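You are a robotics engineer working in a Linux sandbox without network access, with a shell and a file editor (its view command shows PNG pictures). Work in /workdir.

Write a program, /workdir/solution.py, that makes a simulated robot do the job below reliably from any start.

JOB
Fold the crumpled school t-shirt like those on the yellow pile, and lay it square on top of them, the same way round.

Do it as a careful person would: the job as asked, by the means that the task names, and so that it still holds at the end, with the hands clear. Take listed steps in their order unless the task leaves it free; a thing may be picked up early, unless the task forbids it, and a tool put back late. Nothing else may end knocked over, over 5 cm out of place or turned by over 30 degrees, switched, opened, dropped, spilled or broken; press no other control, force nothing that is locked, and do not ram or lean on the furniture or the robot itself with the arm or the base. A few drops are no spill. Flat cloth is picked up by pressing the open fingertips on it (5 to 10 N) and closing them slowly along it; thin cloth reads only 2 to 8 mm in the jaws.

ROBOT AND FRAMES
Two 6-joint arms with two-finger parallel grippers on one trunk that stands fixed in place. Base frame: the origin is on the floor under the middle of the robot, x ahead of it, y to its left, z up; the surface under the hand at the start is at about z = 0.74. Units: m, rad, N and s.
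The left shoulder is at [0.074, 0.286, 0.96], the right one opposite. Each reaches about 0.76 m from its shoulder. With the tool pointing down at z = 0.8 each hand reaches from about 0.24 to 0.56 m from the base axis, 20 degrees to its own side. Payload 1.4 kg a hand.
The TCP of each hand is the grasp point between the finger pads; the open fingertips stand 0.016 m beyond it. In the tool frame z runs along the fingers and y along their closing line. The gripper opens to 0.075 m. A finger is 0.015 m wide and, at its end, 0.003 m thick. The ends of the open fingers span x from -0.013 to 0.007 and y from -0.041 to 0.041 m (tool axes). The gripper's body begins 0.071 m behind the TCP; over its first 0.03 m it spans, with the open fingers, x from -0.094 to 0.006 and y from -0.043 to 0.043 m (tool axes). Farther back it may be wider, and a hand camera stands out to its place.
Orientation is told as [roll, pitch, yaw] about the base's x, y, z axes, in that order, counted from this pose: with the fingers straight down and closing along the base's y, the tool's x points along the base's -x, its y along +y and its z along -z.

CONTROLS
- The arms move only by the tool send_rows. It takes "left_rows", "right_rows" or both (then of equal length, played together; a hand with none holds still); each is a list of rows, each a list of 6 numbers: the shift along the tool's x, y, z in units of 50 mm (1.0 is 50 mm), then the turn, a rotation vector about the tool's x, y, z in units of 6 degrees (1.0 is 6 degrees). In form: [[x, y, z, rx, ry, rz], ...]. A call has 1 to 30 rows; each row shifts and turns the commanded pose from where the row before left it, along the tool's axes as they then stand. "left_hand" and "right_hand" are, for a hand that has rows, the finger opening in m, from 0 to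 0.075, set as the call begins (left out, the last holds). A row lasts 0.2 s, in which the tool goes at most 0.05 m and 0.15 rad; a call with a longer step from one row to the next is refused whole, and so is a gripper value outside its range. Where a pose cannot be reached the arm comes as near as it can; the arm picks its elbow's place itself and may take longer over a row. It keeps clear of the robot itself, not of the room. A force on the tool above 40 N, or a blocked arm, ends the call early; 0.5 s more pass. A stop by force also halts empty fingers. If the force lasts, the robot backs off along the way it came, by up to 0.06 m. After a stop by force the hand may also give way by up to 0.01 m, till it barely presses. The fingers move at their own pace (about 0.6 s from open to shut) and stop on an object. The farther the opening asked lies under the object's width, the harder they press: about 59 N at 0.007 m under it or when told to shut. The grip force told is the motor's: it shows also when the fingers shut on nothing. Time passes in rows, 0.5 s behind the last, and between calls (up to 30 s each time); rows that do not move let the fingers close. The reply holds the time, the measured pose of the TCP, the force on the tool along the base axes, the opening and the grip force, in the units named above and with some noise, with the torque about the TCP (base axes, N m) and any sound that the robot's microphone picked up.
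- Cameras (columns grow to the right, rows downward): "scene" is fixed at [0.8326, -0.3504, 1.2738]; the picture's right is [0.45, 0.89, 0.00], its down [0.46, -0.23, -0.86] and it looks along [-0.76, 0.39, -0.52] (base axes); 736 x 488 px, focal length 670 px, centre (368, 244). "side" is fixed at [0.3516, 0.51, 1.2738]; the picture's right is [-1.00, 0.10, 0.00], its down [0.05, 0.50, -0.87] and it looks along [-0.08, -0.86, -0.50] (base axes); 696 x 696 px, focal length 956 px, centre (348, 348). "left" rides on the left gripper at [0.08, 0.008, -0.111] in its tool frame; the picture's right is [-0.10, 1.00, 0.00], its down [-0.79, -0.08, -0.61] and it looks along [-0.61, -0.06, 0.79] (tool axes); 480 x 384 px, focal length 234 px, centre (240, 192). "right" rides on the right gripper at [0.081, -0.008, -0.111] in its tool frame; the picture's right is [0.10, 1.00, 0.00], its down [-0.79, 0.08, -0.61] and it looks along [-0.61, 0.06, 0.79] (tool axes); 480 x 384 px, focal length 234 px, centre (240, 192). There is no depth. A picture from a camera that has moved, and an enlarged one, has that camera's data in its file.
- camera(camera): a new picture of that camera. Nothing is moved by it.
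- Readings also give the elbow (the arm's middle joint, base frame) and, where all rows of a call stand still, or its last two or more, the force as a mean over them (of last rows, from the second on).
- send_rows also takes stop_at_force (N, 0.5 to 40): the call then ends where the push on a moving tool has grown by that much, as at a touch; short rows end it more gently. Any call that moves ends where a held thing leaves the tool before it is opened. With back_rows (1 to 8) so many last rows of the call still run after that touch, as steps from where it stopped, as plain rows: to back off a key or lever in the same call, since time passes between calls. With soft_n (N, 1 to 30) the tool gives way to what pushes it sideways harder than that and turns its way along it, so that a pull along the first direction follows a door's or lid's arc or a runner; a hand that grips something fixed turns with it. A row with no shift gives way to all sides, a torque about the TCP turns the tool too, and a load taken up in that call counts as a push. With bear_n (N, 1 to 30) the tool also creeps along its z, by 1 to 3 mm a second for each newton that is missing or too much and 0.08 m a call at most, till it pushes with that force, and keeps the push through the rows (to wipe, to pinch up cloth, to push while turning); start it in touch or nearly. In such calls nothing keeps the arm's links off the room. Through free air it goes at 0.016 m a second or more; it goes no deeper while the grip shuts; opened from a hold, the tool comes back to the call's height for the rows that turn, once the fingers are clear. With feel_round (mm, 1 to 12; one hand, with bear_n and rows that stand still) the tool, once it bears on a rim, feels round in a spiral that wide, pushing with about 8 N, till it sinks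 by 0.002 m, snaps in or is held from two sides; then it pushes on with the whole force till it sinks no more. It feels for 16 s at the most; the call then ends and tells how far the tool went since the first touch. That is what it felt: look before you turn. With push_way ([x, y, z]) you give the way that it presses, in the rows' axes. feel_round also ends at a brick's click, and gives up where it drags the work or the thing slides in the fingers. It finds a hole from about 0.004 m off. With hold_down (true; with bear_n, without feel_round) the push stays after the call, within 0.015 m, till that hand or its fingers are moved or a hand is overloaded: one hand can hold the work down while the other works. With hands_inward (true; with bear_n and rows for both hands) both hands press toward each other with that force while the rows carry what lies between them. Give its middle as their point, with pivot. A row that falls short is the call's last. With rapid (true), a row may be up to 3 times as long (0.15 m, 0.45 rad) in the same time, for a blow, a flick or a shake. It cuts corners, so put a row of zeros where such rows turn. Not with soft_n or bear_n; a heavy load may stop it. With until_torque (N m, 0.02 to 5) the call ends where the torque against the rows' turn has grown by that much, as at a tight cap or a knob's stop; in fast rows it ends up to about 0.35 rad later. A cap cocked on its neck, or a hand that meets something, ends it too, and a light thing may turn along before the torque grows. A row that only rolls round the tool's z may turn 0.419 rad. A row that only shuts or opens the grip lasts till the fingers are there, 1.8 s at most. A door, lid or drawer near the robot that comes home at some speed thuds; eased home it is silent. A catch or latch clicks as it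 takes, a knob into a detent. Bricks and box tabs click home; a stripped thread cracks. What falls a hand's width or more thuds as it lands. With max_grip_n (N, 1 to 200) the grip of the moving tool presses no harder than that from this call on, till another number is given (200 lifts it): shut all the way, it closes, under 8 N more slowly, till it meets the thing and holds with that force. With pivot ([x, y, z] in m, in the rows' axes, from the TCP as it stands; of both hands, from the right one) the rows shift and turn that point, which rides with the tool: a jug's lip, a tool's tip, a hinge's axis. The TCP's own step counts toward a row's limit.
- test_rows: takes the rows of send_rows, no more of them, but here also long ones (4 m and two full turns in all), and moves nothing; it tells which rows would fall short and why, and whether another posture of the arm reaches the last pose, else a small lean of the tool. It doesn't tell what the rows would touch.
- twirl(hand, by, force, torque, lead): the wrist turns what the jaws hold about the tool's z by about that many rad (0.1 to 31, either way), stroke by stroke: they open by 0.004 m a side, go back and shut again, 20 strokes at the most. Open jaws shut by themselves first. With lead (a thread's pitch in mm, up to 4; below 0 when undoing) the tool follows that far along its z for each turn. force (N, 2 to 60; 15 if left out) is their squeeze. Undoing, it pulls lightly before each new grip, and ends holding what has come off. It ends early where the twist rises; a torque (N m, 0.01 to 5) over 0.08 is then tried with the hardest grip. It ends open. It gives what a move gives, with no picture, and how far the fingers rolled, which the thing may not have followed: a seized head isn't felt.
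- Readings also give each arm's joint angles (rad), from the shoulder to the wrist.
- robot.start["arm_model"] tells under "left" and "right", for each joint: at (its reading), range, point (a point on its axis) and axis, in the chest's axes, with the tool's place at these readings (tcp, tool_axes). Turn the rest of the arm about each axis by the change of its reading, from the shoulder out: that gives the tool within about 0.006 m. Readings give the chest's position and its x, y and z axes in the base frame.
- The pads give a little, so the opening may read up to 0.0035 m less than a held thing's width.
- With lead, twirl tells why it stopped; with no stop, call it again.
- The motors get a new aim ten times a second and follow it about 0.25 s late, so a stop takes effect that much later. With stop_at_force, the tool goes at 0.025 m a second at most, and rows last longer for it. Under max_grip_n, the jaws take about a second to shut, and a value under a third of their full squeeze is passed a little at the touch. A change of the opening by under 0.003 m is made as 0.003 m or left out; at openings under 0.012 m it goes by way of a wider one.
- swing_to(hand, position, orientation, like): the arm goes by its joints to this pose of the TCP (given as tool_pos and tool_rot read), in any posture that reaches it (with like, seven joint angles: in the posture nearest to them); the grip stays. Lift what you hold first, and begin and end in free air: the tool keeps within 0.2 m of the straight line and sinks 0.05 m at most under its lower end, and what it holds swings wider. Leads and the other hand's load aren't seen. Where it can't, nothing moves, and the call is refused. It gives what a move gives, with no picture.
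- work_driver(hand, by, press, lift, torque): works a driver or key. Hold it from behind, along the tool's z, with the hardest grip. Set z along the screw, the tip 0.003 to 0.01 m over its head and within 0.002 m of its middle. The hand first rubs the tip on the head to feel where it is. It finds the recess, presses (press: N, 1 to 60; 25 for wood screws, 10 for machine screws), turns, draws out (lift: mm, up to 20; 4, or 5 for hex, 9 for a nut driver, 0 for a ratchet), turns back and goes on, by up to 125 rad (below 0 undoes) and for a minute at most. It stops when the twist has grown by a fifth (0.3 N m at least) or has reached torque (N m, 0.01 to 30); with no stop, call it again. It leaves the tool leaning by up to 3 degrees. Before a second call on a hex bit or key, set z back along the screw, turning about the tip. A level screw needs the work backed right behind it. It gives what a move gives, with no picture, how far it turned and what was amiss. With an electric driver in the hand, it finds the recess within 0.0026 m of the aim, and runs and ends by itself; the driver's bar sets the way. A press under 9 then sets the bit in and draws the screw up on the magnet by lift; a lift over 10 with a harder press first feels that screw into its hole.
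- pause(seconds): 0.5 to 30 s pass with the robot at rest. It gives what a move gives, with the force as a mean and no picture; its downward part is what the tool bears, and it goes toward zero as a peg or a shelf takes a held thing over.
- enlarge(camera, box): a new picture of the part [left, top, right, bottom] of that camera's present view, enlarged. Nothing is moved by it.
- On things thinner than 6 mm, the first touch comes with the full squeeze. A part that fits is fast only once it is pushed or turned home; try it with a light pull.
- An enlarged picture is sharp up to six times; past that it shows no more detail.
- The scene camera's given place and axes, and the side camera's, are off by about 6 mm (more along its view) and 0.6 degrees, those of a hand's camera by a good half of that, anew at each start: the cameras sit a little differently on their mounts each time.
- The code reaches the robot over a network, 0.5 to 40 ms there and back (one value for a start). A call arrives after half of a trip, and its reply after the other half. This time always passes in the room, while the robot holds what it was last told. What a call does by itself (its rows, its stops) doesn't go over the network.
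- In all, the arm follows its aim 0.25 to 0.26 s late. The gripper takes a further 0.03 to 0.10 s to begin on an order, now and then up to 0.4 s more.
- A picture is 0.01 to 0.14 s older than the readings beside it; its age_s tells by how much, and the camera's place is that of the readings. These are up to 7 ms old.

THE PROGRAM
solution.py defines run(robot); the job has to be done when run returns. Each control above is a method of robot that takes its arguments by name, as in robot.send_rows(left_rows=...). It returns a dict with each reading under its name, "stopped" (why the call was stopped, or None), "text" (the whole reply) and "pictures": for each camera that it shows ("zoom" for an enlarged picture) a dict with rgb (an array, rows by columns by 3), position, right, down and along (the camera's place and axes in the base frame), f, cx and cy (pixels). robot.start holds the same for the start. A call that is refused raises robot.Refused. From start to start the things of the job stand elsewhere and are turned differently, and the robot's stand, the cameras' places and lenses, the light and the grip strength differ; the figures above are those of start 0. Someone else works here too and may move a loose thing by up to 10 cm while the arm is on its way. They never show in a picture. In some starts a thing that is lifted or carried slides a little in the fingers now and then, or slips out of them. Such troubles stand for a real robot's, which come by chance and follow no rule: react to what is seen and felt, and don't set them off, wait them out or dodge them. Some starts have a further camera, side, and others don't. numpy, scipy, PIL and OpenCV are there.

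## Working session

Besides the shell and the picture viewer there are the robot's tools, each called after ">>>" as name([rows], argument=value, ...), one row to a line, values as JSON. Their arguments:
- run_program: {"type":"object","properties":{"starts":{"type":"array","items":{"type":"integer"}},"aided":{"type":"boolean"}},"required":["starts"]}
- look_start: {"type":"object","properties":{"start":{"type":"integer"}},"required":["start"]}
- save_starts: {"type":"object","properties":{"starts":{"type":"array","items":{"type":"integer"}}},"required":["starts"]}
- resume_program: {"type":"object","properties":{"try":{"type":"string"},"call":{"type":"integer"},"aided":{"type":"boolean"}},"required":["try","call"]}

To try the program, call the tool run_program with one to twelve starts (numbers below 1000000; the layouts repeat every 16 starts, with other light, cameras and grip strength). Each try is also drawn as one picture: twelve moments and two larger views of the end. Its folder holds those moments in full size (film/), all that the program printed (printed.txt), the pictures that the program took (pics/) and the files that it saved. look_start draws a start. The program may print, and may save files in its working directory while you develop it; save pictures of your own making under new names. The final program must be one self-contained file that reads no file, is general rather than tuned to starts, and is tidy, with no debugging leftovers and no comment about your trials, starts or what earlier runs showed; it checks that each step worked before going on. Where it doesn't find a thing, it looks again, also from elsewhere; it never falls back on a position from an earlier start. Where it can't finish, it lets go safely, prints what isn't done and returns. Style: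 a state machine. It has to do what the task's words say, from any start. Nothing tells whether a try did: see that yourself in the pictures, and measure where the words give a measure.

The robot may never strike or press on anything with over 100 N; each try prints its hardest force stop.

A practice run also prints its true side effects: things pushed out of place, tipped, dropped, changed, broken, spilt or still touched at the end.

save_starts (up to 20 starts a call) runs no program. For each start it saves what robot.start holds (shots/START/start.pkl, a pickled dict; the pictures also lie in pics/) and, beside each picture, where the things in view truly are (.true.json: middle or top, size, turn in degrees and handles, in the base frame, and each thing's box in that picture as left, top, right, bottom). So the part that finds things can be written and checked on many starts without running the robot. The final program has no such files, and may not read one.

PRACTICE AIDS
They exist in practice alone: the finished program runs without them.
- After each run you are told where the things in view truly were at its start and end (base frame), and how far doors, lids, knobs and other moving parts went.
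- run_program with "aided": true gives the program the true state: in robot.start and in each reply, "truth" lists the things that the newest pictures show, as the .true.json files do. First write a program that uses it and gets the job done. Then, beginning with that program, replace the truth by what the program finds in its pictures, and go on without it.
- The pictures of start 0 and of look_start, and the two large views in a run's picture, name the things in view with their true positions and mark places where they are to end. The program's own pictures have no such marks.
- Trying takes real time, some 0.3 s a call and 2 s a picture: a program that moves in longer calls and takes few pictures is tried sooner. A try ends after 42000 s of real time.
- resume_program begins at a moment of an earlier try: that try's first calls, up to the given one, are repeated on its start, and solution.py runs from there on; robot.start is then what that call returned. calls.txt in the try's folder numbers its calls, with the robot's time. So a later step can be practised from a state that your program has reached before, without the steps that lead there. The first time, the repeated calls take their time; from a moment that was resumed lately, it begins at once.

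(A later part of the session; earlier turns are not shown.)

View /tmp/v1.png

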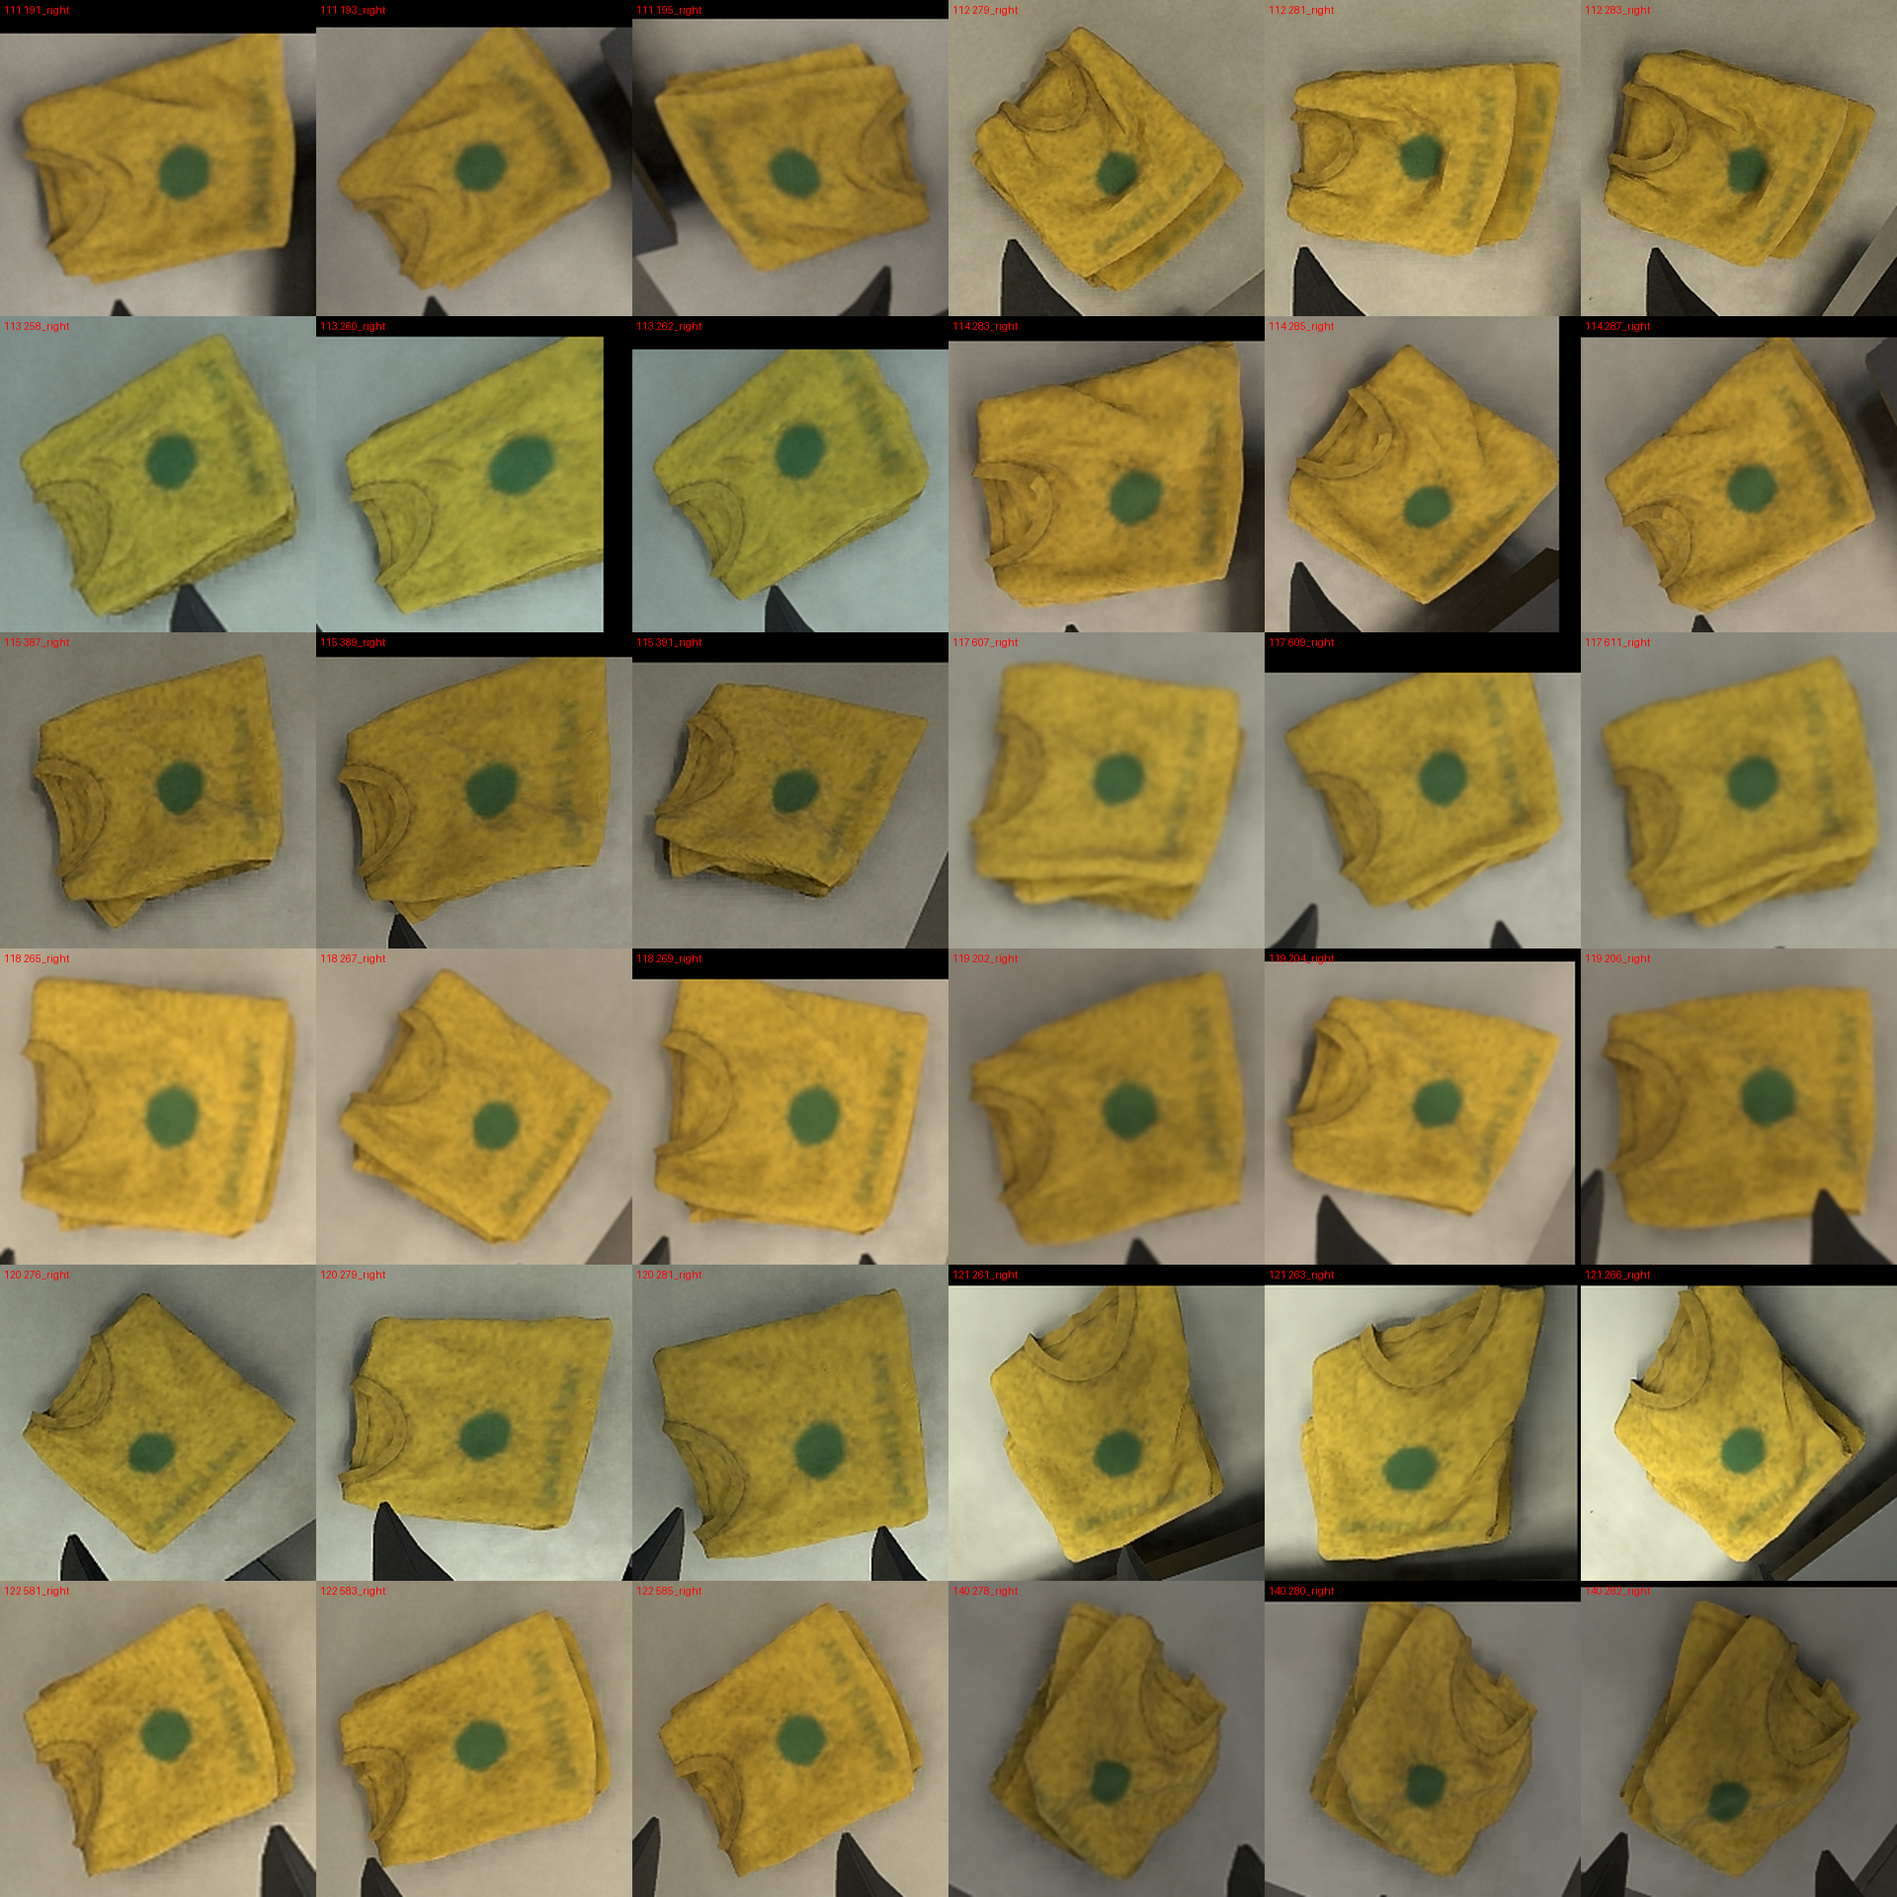

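View /tmp/v.png

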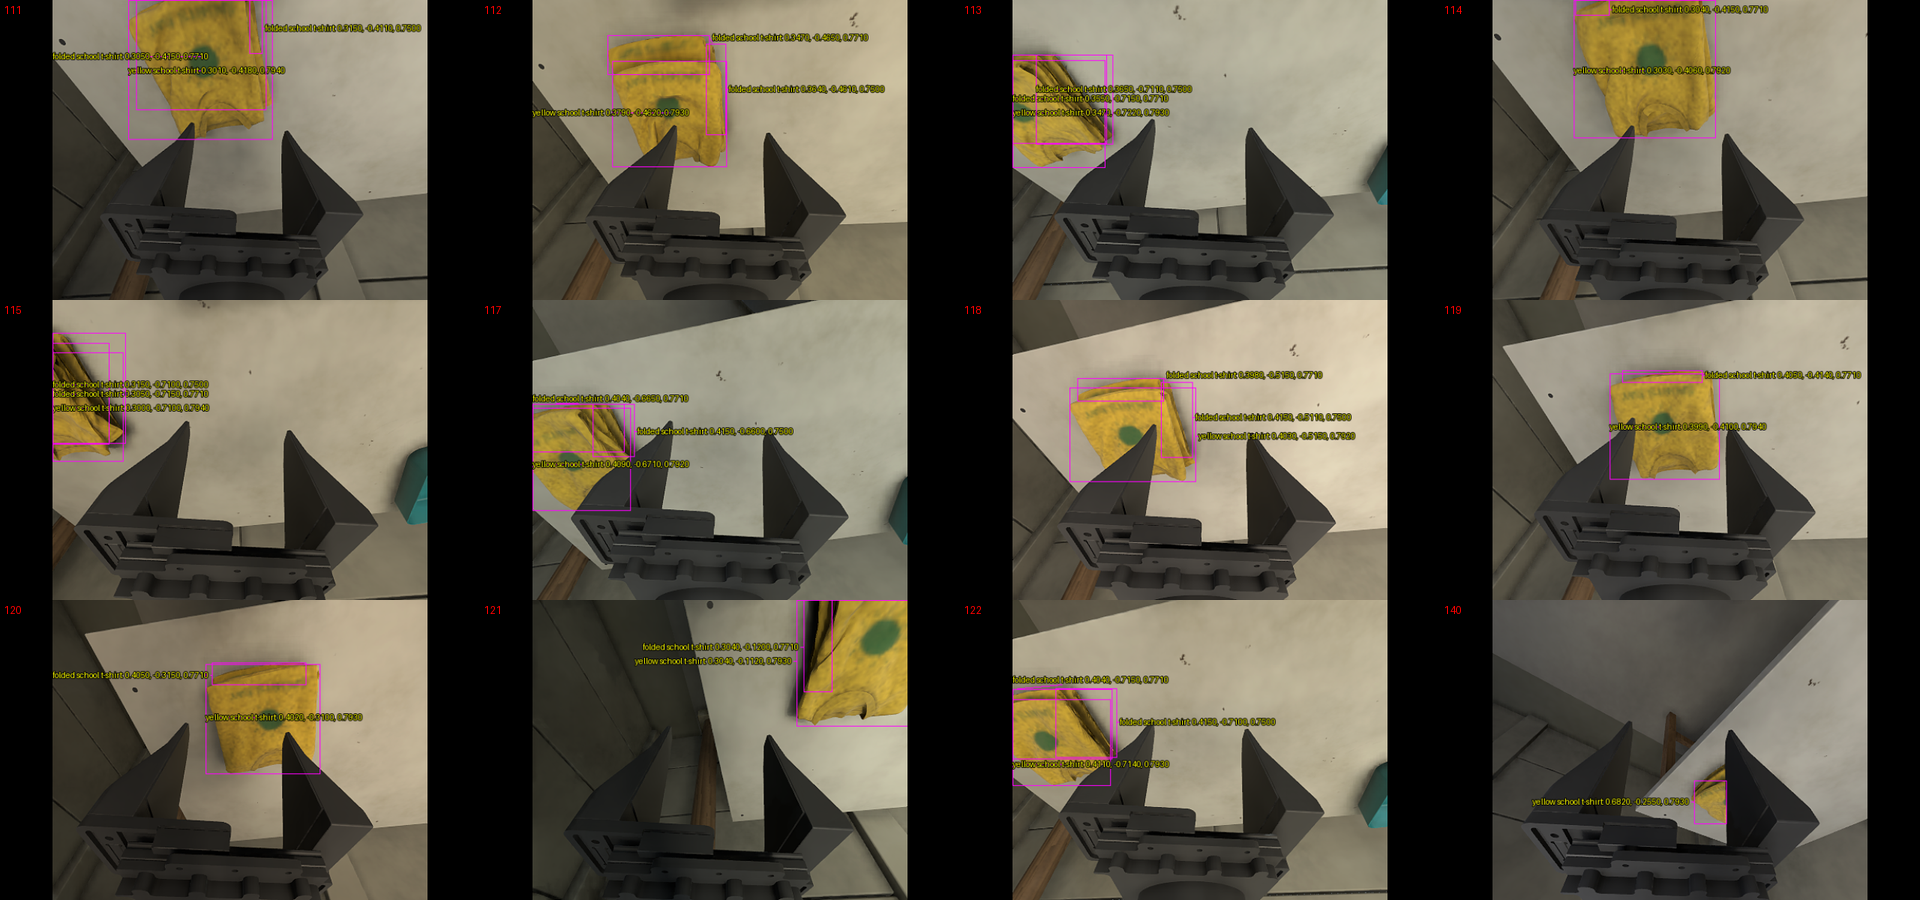

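```bash
cd /workdir && cmp solution.py dev/final_v12.py && echo same && wc -l solution.py dev/src/* && ls runs | tail -20 && cat dev/src/50_job*
```

```text
same
  2008 solution.py
     7 dev/src/00_head.py
   313 dev/src/10_arm.py
   255 dev/src/20_sight.py
   237 dev/src/25_scene.py
   434 dev/src/30_move.py
   129 dev/src/40_shirt.py
   653 dev/src/50_job.py
  4036 total
039_start53
039_start69
039_start85
040_start83
041_start83
042_start116
042_start125
042_start126
043_start111
043_start112
043_start113
043_start114
043_start115
043_start117
043_start118
043_start119
043_start120
043_start121
043_start122
043_start140

# ---------------------------------------------------------------- the job

# Postures for the first look round: radius, outward swing, height, lean and spin of the tool.
SURVEY = [(0.20, -35, 1.02, 0, 0), (0.30, -35, 0.98, 0, 60), (0.25, -25, 1.08, 20, 0), (0.42, -10, 0.95, 0, -80),
          (0.42, 20, 0.90, 25, 0), (0.33, 40, 0.98, 0, 0), (0.22, 35, 1.02, 0, 0)]
# How far from the hem the hands hold the crease of a side, and how much farther out it lies there: the lower half is
# folded narrower, so that it stays hidden beneath the upper.
CREASE, TAPER = np.array([0.025, 0.375]), np.array([-0.006, 0.002])
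# How much farther apart than they took it the hands carry such a crease, so that it does not sag.
TAUT = 0.005
# Ways of the fingertips as (distance, height). Any two corners: from the middle of the place where the shirt is to lie.
CORNER_LAY = np.array([(-0.2, 0.48), (-0.2, 0.39), (-0.14, 0.31), (0.16, 0.08), (0.2, 0.04), (0.2, 0.03)])
# The hem: towards the collar, from where the hem is to lie.
HEM_LAY = np.array([(0.41, 0.49), (0.40, 0.42), (0.37, 0.36), (0.07, 0.08), (0.01, 0.04)])
# The creases of the sides: outwards, from where the first is to lie and from where the second is pinched.
FIRST_TUCK = np.array([(-0.37, 0.38), (-0.345, 0.32), (-0.14, 0.13), (-0.075, 0.05), (-0.035, 0.027), (0.0, 0.018)])
SECOND_TUCK = np.array([(-0.02, 0.03), (-0.075, 0.11), (-0.15, 0.168), (-0.118, 0.155), (-0.09, 0.095), (-0.075, 0.045),
                        (-0.045, 0.026), (-0.015, 0.018)])
# The middle crease: towards the collar, from where it is pinched.
ROLL = np.array([(0.015, 0.035), (0.07, 0.1), (0.13, 0.124), (0.05, 0.124), (-0.05, 0.115), (-0.125, 0.09),
                 (-0.165, 0.05), (-0.19, 0.022)])
ROLL_TILT = 0.4
# The packet's fold on its way onto the pile: share of the way, height over the pile, the swerve that swings a packet
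# from off a corner into line, share of the tool's turn, and its tilt.
DRAG = np.array([(-0.05, 0.005, 0, 0, 0), (-0.03, 0.055, 0, 0, 0), (0.25, 0.08, 0.06, 0, 0),
                 (0.5, 0.08, 0.125, 0.2, 0.1), (0.72, 0.07, 0.1, 0.6, 0.2), (0.88, 0.04, 0.05, 0.9, 0.5),
                 (1, 0.018, 0, 1, 0.6)])
# The job is given up after so many seconds of the robot's time or the computer's, or after so many steps.
ROBOT_TIME, REAL_TIME, STEP_LIMIT = 2100, 25000, 320


def crease_routes(profile, side, offset, upper):
    """Routes for both ends of a side's crease in the shirt's frame, with the upper hand at the shoulder."""
    return {hand: np.insert((np.array(profile, float) + (out, 0)) * (side, 1), 0, along, 1)
            for hand, along, out in zip((OTHER[upper], upper), CREASE, offset + TAPER)}


def part(routes, first, last=None):
    return {hand: route[first:last] for hand, route in routes.items()}


def spanned(routes, span):
    """The routes of both hands, moved apart till there is this span between them."""
    line = routes['left'] - routes['right']
    return {hand: route + SIDE[hand] * (span * unit(line) - line) / 2 for hand, route in routes.items()}


def leans_of(grasps):
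    return {hand: yaw_and_lean(R)[1] for hand, (_, R) in grasps.items()}


def least_cost(choice):
    return choice[1]


class Job:
    """The state machine: each state is a method that returns the next one, or None at the end."""

    def __init__(self, robot):
        self.hands, self.began = Hands(robot), time.time()
        self.table = self.free = self.things = self.room = self.pile = None
        self.views = self.cloth = self.frame = self.packet = self.placed = self.badge = self.ends = self.corners = None
        self.lead, self.side, self.lay_sign, self.span, self.by_hem = 'left', 1, 1, 0.0, False
        self.folds, self.tries, self.stacking, self.offsets = 0, collections.Counter(), False, []
        self.doubted, self.undone = collections.Counter(), 'the shirt is not folded'

    @property
    def spent(self):
        """The share of the time that is used up."""
        return max(self.hands.time / ROBOT_TIME, (time.time() - self.began) / REAL_TIME)

    def attempt(self, name, most):
        """Count a try of a step; whether it may still be made before the shirt is shaken out anew."""
        self.tries[name] += 1
        return self.tries[name] <= most

    def pinch(self, grasps, **options):
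        self.hands.pinch(grasps, self.cloth.centre, **options)

    # ---- looking

    def survey(self):
        """Look all round, fit the arms' errors, and find the table, the pile and the shirt."""
        hands, views = self.hands, []
        for radius, swing, height, lean, spin in SURVEY + np.array([0, 10, 0, 0, 0]) * self.tries['survey']:
            goals = {}
            for hand, side in SIDE.items():
                out = heading(np.radians(swing * side))
                R = posed(np.radians((swing + spin) * side), out * np.radians(lean))
                goals[hand] = inverse(hand, at(shoulder_axis(hand)[:2] + radius * out, height), R)[0]
            hands.travel(goals, hold=2)
            views += map(hands.view, SIDE)
        for hand, arm in hands.arms.items():
            own = [view for view in views if view.lens.hand == hand]
            arm.white = table_white(own)
            for view in own:
                view.classify(arm.white)
        hands.bundle = Bundle(hands.arms, views)
        self.table, bare = find_table(views, hands.bundle.agreed)
        self.free, self.things = find_room(self.table, bare, Map(views, ROOM).cloth)
        self.pile = find_pile(views, self.table)
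        for blob in cloth_patches(views, self.table):
            if self.pile is None:
                points = spread_over(ROOM, grown(blob, 15))
                self.pile = find_pile(hands.look(points, [nearer_hand(points.mean(0))], least=3), self.table)
        if self.pile is None:
            raise Setback('no pile is in sight')
        self.see_pile()
        self.trace('flat site', round(self.flat_site(0.3)[0], 2))  # DEV
        if self.flat_site(0.3)[0] > 1.8:
            self.room = None
            raise Setback('too little of the table is in reach of both hands')
        self.cloth = self.shirt_in(views, ROOM)
        self.keep('survey', self.cloth.chart, lines=[(self.pile.corners(), (255, 0, 0)), (ROOM.outline(self.room > 0), (0, 0, 255))])  # DEV
        self.see_shirt(points_in(self.cloth.outline))
        return self.take_stock

    def view_pile(self):
        points = at(points_in(self.pile.corners(), 0.06), self.pile.top)
        return self.hands.look(points, [nearer_hand(self.pile.origin)], least=3)

    def note_pile(self, views):
        """Take over the pile's place from these views; whether they show it well, and about where it was."""
        old = self.pile
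        new = find_stack(views, at(old.place(old.badge), old.top))
        self.trace('pile', *((new.origin, new.way, new.top, new.length, new.width, new.badge, new.fullness) if new else ()))  # DEV
        whole = new is not None and new.fullness > 0.93 and old.width - 0.02 < new.width < new.length < COLLAR[0] / 1.6
        if whole:
            self.pile = new
        self.room = depth_in(self.free & ~ROOM.fill(self.pile.corners(0.035)), ROOM)
        relief = np.where(ROOM.fill(self.pile.corners(0.02)), self.pile.top, TABLE)
        relief[grown(self.things, 10) & ~ROOM.fill(self.pile.corners(0.2))] = TABLE + 0.11
        for arm in self.hands.arms.values():
            arm.relief = relief
        return whole and np.abs(new.corners() - old.corners()).max() < 0.04

    def see_pile(self):
        """Measure the pile from near by, and once more if it is not where it was."""
        if not self.note_pile(self.view_pile()):
            self.note_pile(self.view_pile())

    def shirt_in(self, views, grid):
        """The largest patch of cloth on the table beside the pile."""
        self.views, views = views, list(map(copy.copy, views))
        for view in views:
            view.clear = view.clear & ~view.cover([self.pile.block(TABLE, 0.008)])
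        chart = Map(views, grid)
        chart.cloth &= ROOM.sample(self.table, grid.xy) > 0.5
        blobs = chart.blobs()
        if not blobs:
            raise Setback('the shirt is not where it was')
        return Cloth(chart, blobs[0])

    def see_shirt(self, expected, hands=tuple(SIDE), least=1):
        """Look at the points where the shirt should be, and then at whatever of its outline is still unseen."""
        grid = around(expected.mean(0), max(0.42, np.ptp(expected, axis=0).max() / 2 + 0.1))
        views = self.hands.look(expected, hands, least=least)
        self.cloth = self.shirt_in(views, grid)
        for _ in range(2):
            unseen = grown(self.cloth.mask, 4) & ~self.cloth.chart.seen & ~grid.fill(self.pile.corners(0.04))
            if unseen.sum() < 30 or any(arm.holding for arm in self.hands.arms.values()):
                break
            views += self.hands.look(spread_over(grid, grown(unseen, 12), 40), hands, rounds=1)
            self.cloth = self.shirt_in(views, grid)

    def see_packet(self, frame):
        """Look at the packet from at least two sides, with the hands that are near it."""
        hands = [hand for hand in SIDE if np.linalg.norm(frame.origin - shoulder_axis(hand)[:2]) < 0.75] or list(SIDE)
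        self.see_shirt(points_in(frame.place(box((-0.12, 0.12), (-0.1, 0.1)))), hands, 2)

    def is_neat(self, length, width):
        """Whether the packet is a full rectangle of about this size; with time left, more is asked of it."""
        packet, grace = self.packet, 0.0 if self.spent < 0.5 else 0.005
        return (packet.fullness > 0.97 - 6 * grace and packet.overhang < 0.018 + grace and abs(packet.badge[1]) < 0.017
                and abs(packet.length - length) < 0.027 + grace and abs(packet.width - width) < 0.018 + grace)

    def take_stock(self):
        """Tell from the shirt's shape how far the work has got, and choose the next step."""
        cloth, pile = self.cloth, self.pile
        badge = cloth.badge(0.012 if self.folds > 1 else 0.004)
        if self.folds > 1 and badge is not None:
            self.packet = packet = Packet(cloth.grid, cloth.mask, badge, TABLE + 0.02)
            self.trace('packet', packet.origin, packet.way, np.array([packet.length, packet.width, packet.fullness, packet.overhang]), packet.badge, badge[2])  # DEV
            self.keep('packet', cloth.chart, [badge], cloth.mask, [(packet.corners(), (255, 0, 0))])  # DEV
            if self.folds > 2 and self.is_neat(pile.length + 0.008, pile.width + 0.012):
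                return self.stage
            if self.is_neat(COLLAR[0], pile.width - 0.003) and self.attempt('roll', 3):
                return self.roll
            print('the folds are not neat')
        if self.folds and badge is not None:
            halves = [match(cloth, HALF_FOLDED * (1, side)) + (side,) for side in (1, -1)]
            fit, self.frame, self.side = max(halves, key=rating)
            self.trace('half', round(fit, 3), self.side, self.frame.origin, self.frame.way, self.frame.local(badge))  # DEV
            if fit > 0.91 and self.attempt('second side', 3):
                return self.second_side
        fit, self.frame = match(cloth, FLAT)
        body_fit, body = match(cloth, BODY)
        self.trace('stock', round(fit, 3), round(body_fit, 3), self.frame.origin, self.frame.way, badge is not None and self.frame.local(badge))  # DEV
        self.keep('stock', cloth.chart, [], cloth.mask, [(self.frame.place(FLAT), (0, 255, 0)), (body.place(BODY), (255, 0, 0))])  # DEV
        if fit > max(body_fit, 0.89 if self.folds else 0.8):
            return self.judge_lay(fit, badge is not None)
        if self.folds:
            return self.take_tip
        if self.by_hem and body_fit > 0.78 and self.attempt('hem', 5):
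            self.frame = settle(self.frame, cloth, RIM[RIM[:, 0] > 0.1])[0]
            return self.turn_over if badge is None else self.take_sleeves
        held = [] if self.ends is None else cloth.held_corners(self.ends)
        body, misses = settle(body, cloth, RIM[LOWER])
        self.frame = body if body_fit > 0.7 and np.percentile(np.abs(misses), 80) < 0.011 else cloth.find_hem(held)
        if self.frame is not None and self.attempt('hem', 5):
            return self.take_hem
        twisted = cloth.area < 0.056
        self.corners = held if twisted else held and cloth.likely_sleeves(held)
        if not (self.corners and self.attempt('corners', 4)):
            return self.take_tip
        return self.take_corner if twisted else self.take_corners

    def judge_lay(self, fit, face_up):
        """The next step for a shirt that lies about flat: to fold it, to turn it over, or to lay one end anew."""
        self.frame, misses = settle(self.frame, self.cloth, RIM)
        top, hem = (np.percentile(np.abs(misses[end]), 80) for end in (~LOWER, LOWER))
        self.trace('lay', self.frame.origin, self.frame.way, np.array([top, hem]), (misses[::3] * 1000).round())  # DEV
        allowed = 0.014 + 0.003 * self.tries['hem']
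        if face_up and max(top, hem) < allowed and fit > 0.85 and self.attempt('first side', 3):
            return self.first_side
        if not self.attempt('hem', 5):
            return self.take_tip
        if top < 0.03 and not face_up:
            return self.turn_over
        return self.take_sleeves if hem > top and self.by_hem else self.take_hem

    # ---- opening the shirt out

    def trail_site(self, lead):
        """The effort, frame and route for drawing the shirt out behind one hand."""
        route, ends = [(-0.22, 0, 0.56), (-0.1, 0, 0.47), (0.27, 0, 0.2)], [(-0.2, 0, 0), (-0.05, 0, 0)]
        plan = {lead: route + ends, OTHER[lead]: ends}
        sites = find_sites(self.room, box((-0.2, 0.3), (-0.08, 0.08)),
                           lambda place: sum(strain(*item).sum(1) for item in place(plan).items()),
                           SIDE[lead] * np.radians(np.arange(-30, 151, 15)))
        sites = [(cost + 0.03 * (bearing(site.way) - SIDE[lead]) ** 2, site) for cost, site in sites]
        effort, site = min(sites, key=rating)
        return effort, site, site.above(route)

    def pinch_one(self, places):
        """Pinch one of these places of the outline with one hand, which then leads: a pointed one, easy to draw out."""
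        cloth, options = self.cloth, []
        for hand in SIDE:
            effort = self.trail_site(hand)[0]
            for index in places:
                grasps, cost = self.hands.choose({hand: cloth.grip_at(index, 0.025)})
< truncated lines 284-433 >
...# DEV
        hands.hang({hand: route[0] for hand, route in routes.items()})
        hands.carry(part(routes, 1), firm=0.5, step=0.04, tilts=np.outer([0, 0, 0.3, 0.5], self.frame.way))
        return self.leave(routes, self.frame.place(SHIRT), True)

    # ---- folding

    def crease_grasps(self, frame, ends, along, **plans):
        """Grasps and their cost for both ends of a crease that runs along a way, with the fingers closing across it."""
        return self.hands.choose({hand: (frame.place(end[0, :2]), along) for hand, end in ends.items()}, 0.25, **plans)

    def middle_crease(self, frame, along, half):
        """The better grasps for rolling the crease across a strip, their cost, and the side that the left hand has."""
        onwards = [(at(ROLL[index, 0] * frame.way, ROLL[index, 1]), tilt * frame.way)
                   for index, tilt in ((2, 0), (-1, ROLL_TILT))]
        options = []
        for side in (1, -1):
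            ends = abreast([(along, 0)], 2 * half * side)
            options.append(self.crease_grasps(frame, ends, across(frame.way), onwards=onwards) + (side,))
        return min(options, key=least_cost)

    def strip_sites(self, side, upper):
        """Costs and frames for laying the first crease, such that the other two will be in reach."""
        half, fold = self.pile.width / 2, COLLAR[0] - self.pile.length
        plan = crease_routes(np.r_[FIRST_TUCK, [(0.04, 0.08)]], side, half, upper)

        def effort(place):
            second = [crease_strain(place(crease_routes([(0, 0)], -side, half, hand))) for hand in SIDE]
            middle = [crease_strain(place(abreast([(fold, 0)], span)), [0.05])
                      + route_strain(place(abreast([(fold + ROLL[-1, 0] - 0.07, 0.1)], span)))
                      for span in (-0.156, 0.156)]
            return route_strain(place(plan)) + np.min(second, 0) + np.min(middle, 0)

        sites = []
        for cost, site in find_sites(self.room, HALF_FOLDED[::5] * (1, -side), effort, uncrossed(plan))[:7]:
            second = min(self.crease_grasps(site, crease_routes([(0, 0)], -side, half, hand), site.way)[1]
                         for hand in SIDE)
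            middle = self.middle_crease(site, fold, half - 0.014)[1]
            sites.append((3 * cost + min(second, 20) + min(middle, 20) + 0.3 * abs(site.angle_to(self.pile)), site))
        return sorted(sites, key=rating)

    def first_side(self):
        """Hang the shirt from the crease of a side, best one that has not failed, and lay it with that side beneath."""
        hands, frame, half, options = self.hands, self.frame, self.pile.width / 2, []
        for side, upper in itertools.product((1, -1), SIDE):
            ends = crease_routes([(-0.003, 0)], side, half, upper)
            if SIDE[upper] * frame.way[1] > -0.3 and self.crease_grasps(frame, ends, frame.way)[1] < 12:
                for effort, site in self.strip_sites(side, upper)[:2]:
                    routes = site.routes(crease_routes(FIRST_TUCK, side, half, upper))
                    grasps, cost = self.crease_grasps(frame, ends, frame.way, turning=frame.angle_to(site),
                                                      goals={hand: route[-1] for hand, route in routes.items()})
                    steep = sum(max(np.linalg.norm(lean) - 0.5, 0) for lean in leans_of(grasps or {}).values())
                    options.append((cost + effort + 15 * steep + 4 * self.doubted[side], side, site, routes, grasps))
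        self.trace('first', [(round(o[0], 1), o[1], o[2].origin, round(np.degrees(bearing(o[2].way)))) for o in options])  # DEV
        if not options:
            return self.take_hem
        _, side, site, routes, grasps = min(options, key=rating)
        self.trace('  grasps', grasps and [(h, g[0], np.r_[yaw_and_lean(g[1])]) for h, g in grasps.items()])  # DEV
        self.pinch(grasps, least=0.0023)
        self.folds, self.ends, routes = 1, None, spanned(routes, hands.span + TAUT)
        self.doubted[side] += 1
        hands.hang({hand: route[0] for hand, route in routes.items()})
        hands.lay_crease(part(routes, 1), side * across(site.way))
        self.see_shirt(points_in(site.place(HALF_FOLDED * (1, -side))))
        return self.take_stock

    def second_side(self):
        """Pinch the other crease, lift it till its side hangs, and lay it back with that side beneath."""
        hands, side, wanted = self.hands, self.side, self.pile.width - 0.002
        frame = settle(self.frame, self.cloth, (RIM * (1, side))[RIM[:, 1] > -0.06])[0]
        edge = frame.local(self.cloth.outline) * (1, -side)
        edge = edge[(edge[:, 0] > 0.07) & (edge[:, 0] < 0.37) & (edge[:, 1] > 0)]
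        first = np.polyval(np.polyfit(*edge.T, 1), CREASE)
        widths = np.clip(2 * (first - TAPER)[1], wanted, wanted + 0.008) + 2 * TAPER
        ends = np.c_[CREASE, side * (widths - 0.008 - first)]
        self.trace('second', frame.origin, frame.way, first, ends[:, 1])  # DEV
        self.keep('first', self.cloth.chart, frame.place(ends), self.cloth.mask, [(frame.place(SHIRT), (0, 255, 0))])  # DEV
        grasps = min((self.crease_grasps(frame, dict(zip(order, ends[:, None])), frame.way)
                      for order in itertools.permutations(SIDE)), key=least_cost)[0]
        self.trace('tuck', grasps and [(h, g[0], np.r_[yaw_and_lean(g[1])]) for h, g in grasps.items()])  # DEV
        self.pinch(grasps)
        self.folds, out = 2, side * across(frame.way)
        routes = spanned({hand: at(spot + SECOND_TUCK[:, :1] * out, TABLE + SECOND_TUCK[:, 1])
                          for hand, (spot, _) in grasps.items()}, hands.span + TAUT)
        hands.carry(part(routes, 0, 3), firm=2, step=0.045)
        hands.lay_crease(part(routes, 3), out)
        self.see_shirt(points_in(frame.place(box((0, COLLAR[0]), (-0.1, 0.1)))))
        return self.take_stock

    def roll(self):
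        """Pinch the middle crease, and draw it low over the hem, so that the lower half rolls beneath the upper."""
        hands, strip = self.hands, self.packet
        length, half = self.pile.length + 0.008, strip.width / 2 - 0.016
        self.doubted.clear()
        crease = strip.moved((strip.length / 2 - length, 0))
        grasps, _, side = self.middle_crease(crease, 0, half)
        self.trace('roll', grasps and [(h, g[0], np.r_[yaw_and_lean(g[1])]) for h, g in grasps.items()])  # DEV
        self.pinch(grasps, opening=0.045, top=0.04)
        self.folds, routes = 3, crease.routes(abreast(ROLL, side * (2 * half + 0.004)))
        leans = leans_of(grasps)
        hands.carry(part(routes, 0, 5), firm=6, leans=leans, step=0.045)
        hands.lay_crease(part(routes, 5), -strip.way, ROLL_TILT, leans)
        self.see_pile()
        self.see_packet(crease.moved((ROLL[-1, 0] + length / 2, 0)))
        return self.take_stock

    # ---- stacking

    def fold_grasps(self, aside=0.0):
        """Grasps for the packet's fold, so far aside from its middle; and where on the pile that place belongs."""
        packet, pile, hand = self.packet, self.pile, nearer_hand(self.pile.origin)
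        spot, goal = packet.place((0.004 - packet.length / 2, aside)), pile.place((0.01 - packet.length / 2, aside))
        return self.hands.choose({hand: (spot, across(packet.way))}, 0.5, {hand: goal}, packet.angle_to(pile))[0], goal

    def stage(self):
        """Slide the packet round the pile until it lies in its berth."""
        self.undone = 'the folded shirt is not on the pile'
        badge = at(self.pile.place(self.pile.badge), self.pile.top)
        seen = find_badge(self.views, badge, 0.12)
        if seen is not None and np.linalg.norm((seen - badge)[:2]) > 0.025:
            self.see_pile()
        berth, allowed = find_berth(self.pile, self.packet), 0.012 + 0.005 * self.tries['stage']
        along, sideways = berth.local(self.packet.origin)
        in_line = abs(sideways) < allowed and abs(berth.angle_to(self.packet)) < 10 * allowed
        if in_line and -0.002 - 0.4 * allowed < along < 0.05 and self.fold_grasps()[0]:
            return self.stack if self.attempt('stack', 3) else self.take_tip
        if not self.attempt('stage', 7):
            return self.take_tip
        self.see_packet(self.hands.shove(way_round(self.pile, self.packet, berth), TABLE, 7))
        return self.take_stock

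    def stack(self):
        """Take the packet by the middle of its fold, and draw it up onto the pile."""
        hands, packet, pile = self.hands, self.packet, self.pile
        hand, (shares, heights, swerves, turns, tilts) = nearer_hand(pile.origin), DRAG.T
        # The pinch is set a little aside, by the tool's lean, so that the packet trails straight.
        middle = self.fold_grasps()
        aside = self.fold_grasps(0.005 + 0.02 * leans_of(middle[0])[hand] @ across(packet.way))
        grasps, goal = aside if aside[0] else middle
        spot, swing = grasps[hand][0], packet.angle_to(pile)
        way = np.c_[shares * np.linalg.norm(goal - spot), swerves * pile.angle_to(find_berth(pile, packet))]
        route = at(Frame(spot, goal - spot).place(way), pile.top + heights)
        self.trace('stack', hand, np.r_[yaw_and_lean(grasps[hand][1])], spot, goal, packet.local(spot))  # DEV
        self.pinch(grasps, top=0.04)
        self.stacking, self.offsets = True, []
        # Close to the robot's shelf there is room for the nearly shut fingers, but only upright.
        gaps = shelf_distance(route[:, :2])
        tilts, firm = np.minimum(tilts, np.maximum(12 * (gaps - 0.035), -0.3)), 4 if gaps.min() > 0.07 else None
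        hands.carry({hand: route}, turns * swing, np.outer(tilts, pile.way), firm, leans_of(grasps), step=0.032)
        hands.stay([hand], grip={hand: 0.025}, touching=True)
        hands.rise([hand], pile.top + 0.11, firm=firm)
        return self.square_up

    def square_up(self):
        """See how the packet lies on the pile; slide it square if it is not, and take it off again if it is spoilt."""
        views = self.view_pile()
        self.badge = find_badge(views, at(self.pile.place(self.packet.badge), self.pile.top + 0.015), 0.12)
        if self.badge is None or self.badge[2] < self.pile.top + 0.008:
            if self.attempt('look', 1):
                return self.square_up
            self.stacking = False
            raise Setback('the shirt does not show on the pile')
        pile, packet, missed = locate_on_pile(views, self.pile, self.packet, self.badge)
        shift, askew = packet.local(pile.place((0.002, 0))), packet.angle_to(pile)
        error, self.placed = np.linalg.norm(shift) + 0.11 * abs(askew), packet
        self.offsets.append(np.r_[shift, 0.11 * askew])
        self.trace('on pile', self.badge, 'pile', pile.origin, round(self.pile.angle_to(pile), 3), 'shift', shift, round(askew, 3), round(error, 3), 'missed', round(missed, 3))  # DEV
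        self.keep('stacked', Map(views, around(pile.origin, 0.24), pile.top + 0.008), lines=[(pile.corners(), (255, 0, 0)), (packet.corners(), (0, 0, 255))])  # DEV
        allowed = 0.014 + 0.003 * (self.tries['square'] + self.tries['smooth'])
        if error > allowed and missed < 0.25 and self.attempt('square', 3):
            overshot = any(before @ after < 0 for before, after in zip(self.offsets, self.offsets[1:]))
            shift, askew = (0.8 * shift, 0.8 * askew) if overshot else beyond(shift, askew)
            frames = [packet.moved(share * shift, share * askew) for share in np.linspace(0, 1, 4)]
            self.hands.shove(frames, pile.top + 0.006, 3.5, 0.015)
            return self.square_up
        if error < 0.03 and missed < 0.2 and self.attempt('smooth', 1):
            return self.smooth
        grace = 0.0 if self.spent < 0.5 else 0.006
        if error > 0.024 + grace or missed > 0.115 + 7 * grace:
            self.undone = 'the shirt does not lie neatly on the pile'
            print(self.undone)
            return self.take_back if self.spent < 0.68 else None
        self.undone = None
        return None

    def smooth(self):
        """Press the fingertips lightly on the packet and spread them, at several places along its middle."""
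        hands, hand, top = self.hands, nearer_hand(self.pile.origin), self.pile.top
        for along in (-0.07, -0.015, 0.04):
            grasps = hands.choose({hand: (self.placed.place((along, 0)), self.placed.way)}, 0.4, z=top)[0]
            if grasps:
                hands.press(grasps, 0.03, 3, top + 0.006, 0.045)
                hands.stay([hand], 3, grip={hand: OPEN}, touching=True)
                hands.rise([hand], top + 0.11, firm=2)
        return self.square_up

    def take_back(self):
        """Pinch the spoilt packet at its badge, to lift it off the pile."""
        self.lead, spot = nearer_hand(self.badge), self.badge[:2]
        grasps = self.hands.choose({self.lead: (spot, self.pile.way)}, 2.0, z=self.pile.top)[0]
        self.hands.pinch(grasps, self.pile.origin, top=0.05, z=self.pile.top + 0.006)
        self.hands.rise([self.lead], TABLE + 0.36)
        return self.start_afresh

    # ---- when something goes wrong

    def recover(self):
        """After a setback: go on with the shirt as it hangs from one hand, or let it go and look for it anew."""
        hands = self.hands
        hanging = [hand for hand, arm in hands.arms.items() if arm.holding and arm.tip[2] > TABLE + 0.22]
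        if hanging:
            self.lead = hanging[0]
            hands.let_go([OTHER[self.lead]], OPEN)
            return self.start_afresh
        hands.let_go(list(SIDE), OPEN)
        if self.room is None:
            return self.survey if self.attempt('survey', 2) else None
        if self.stacking:
            return self.square_up
        self.see_pile()
        self.see_shirt(spread_over(ROOM, self.table & (np.linalg.norm(ROOM.xy, axis=-1) < 0.85)))
        self.see_shirt(points_in(self.cloth.outline))
        return self.take_stock

    def finish(self):
        """Lower whatever is still held, and leave the hands open and clear of everything."""
        hands, low = self.hands, TABLE + 0.13
        hanging = {hand: at(arm.tip, low) for hand, arm in hands.arms.items() if arm.holding and arm.tip[2] > low}
        try:
            if hanging:
                hands.carry(hanging, firm=0)
        finally:
            hands.let_go([hand for hand, arm in hands.arms.items() if arm.width < 0.02], OPEN)
            hands.stand_aside(list(SIDE))


def run(robot):
    job = Job(robot)
    state = job.survey
    for _ in range(STEP_LIMIT):
        if state is None or job.spent > (1.0 if job.folds else 0.85):
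            break
        try:
            state = state()
        except (Setback, ValueError, IndexError, TypeError, cv2.error) as setback:
            print('setback:', setback)
            state = job.recover
    try:
        job.finish()
    except Setback as setback:
        print('setback:', setback)
    print('not done: ' + job.undone if job.undone else 'the shirt lies folded on the pile')
```

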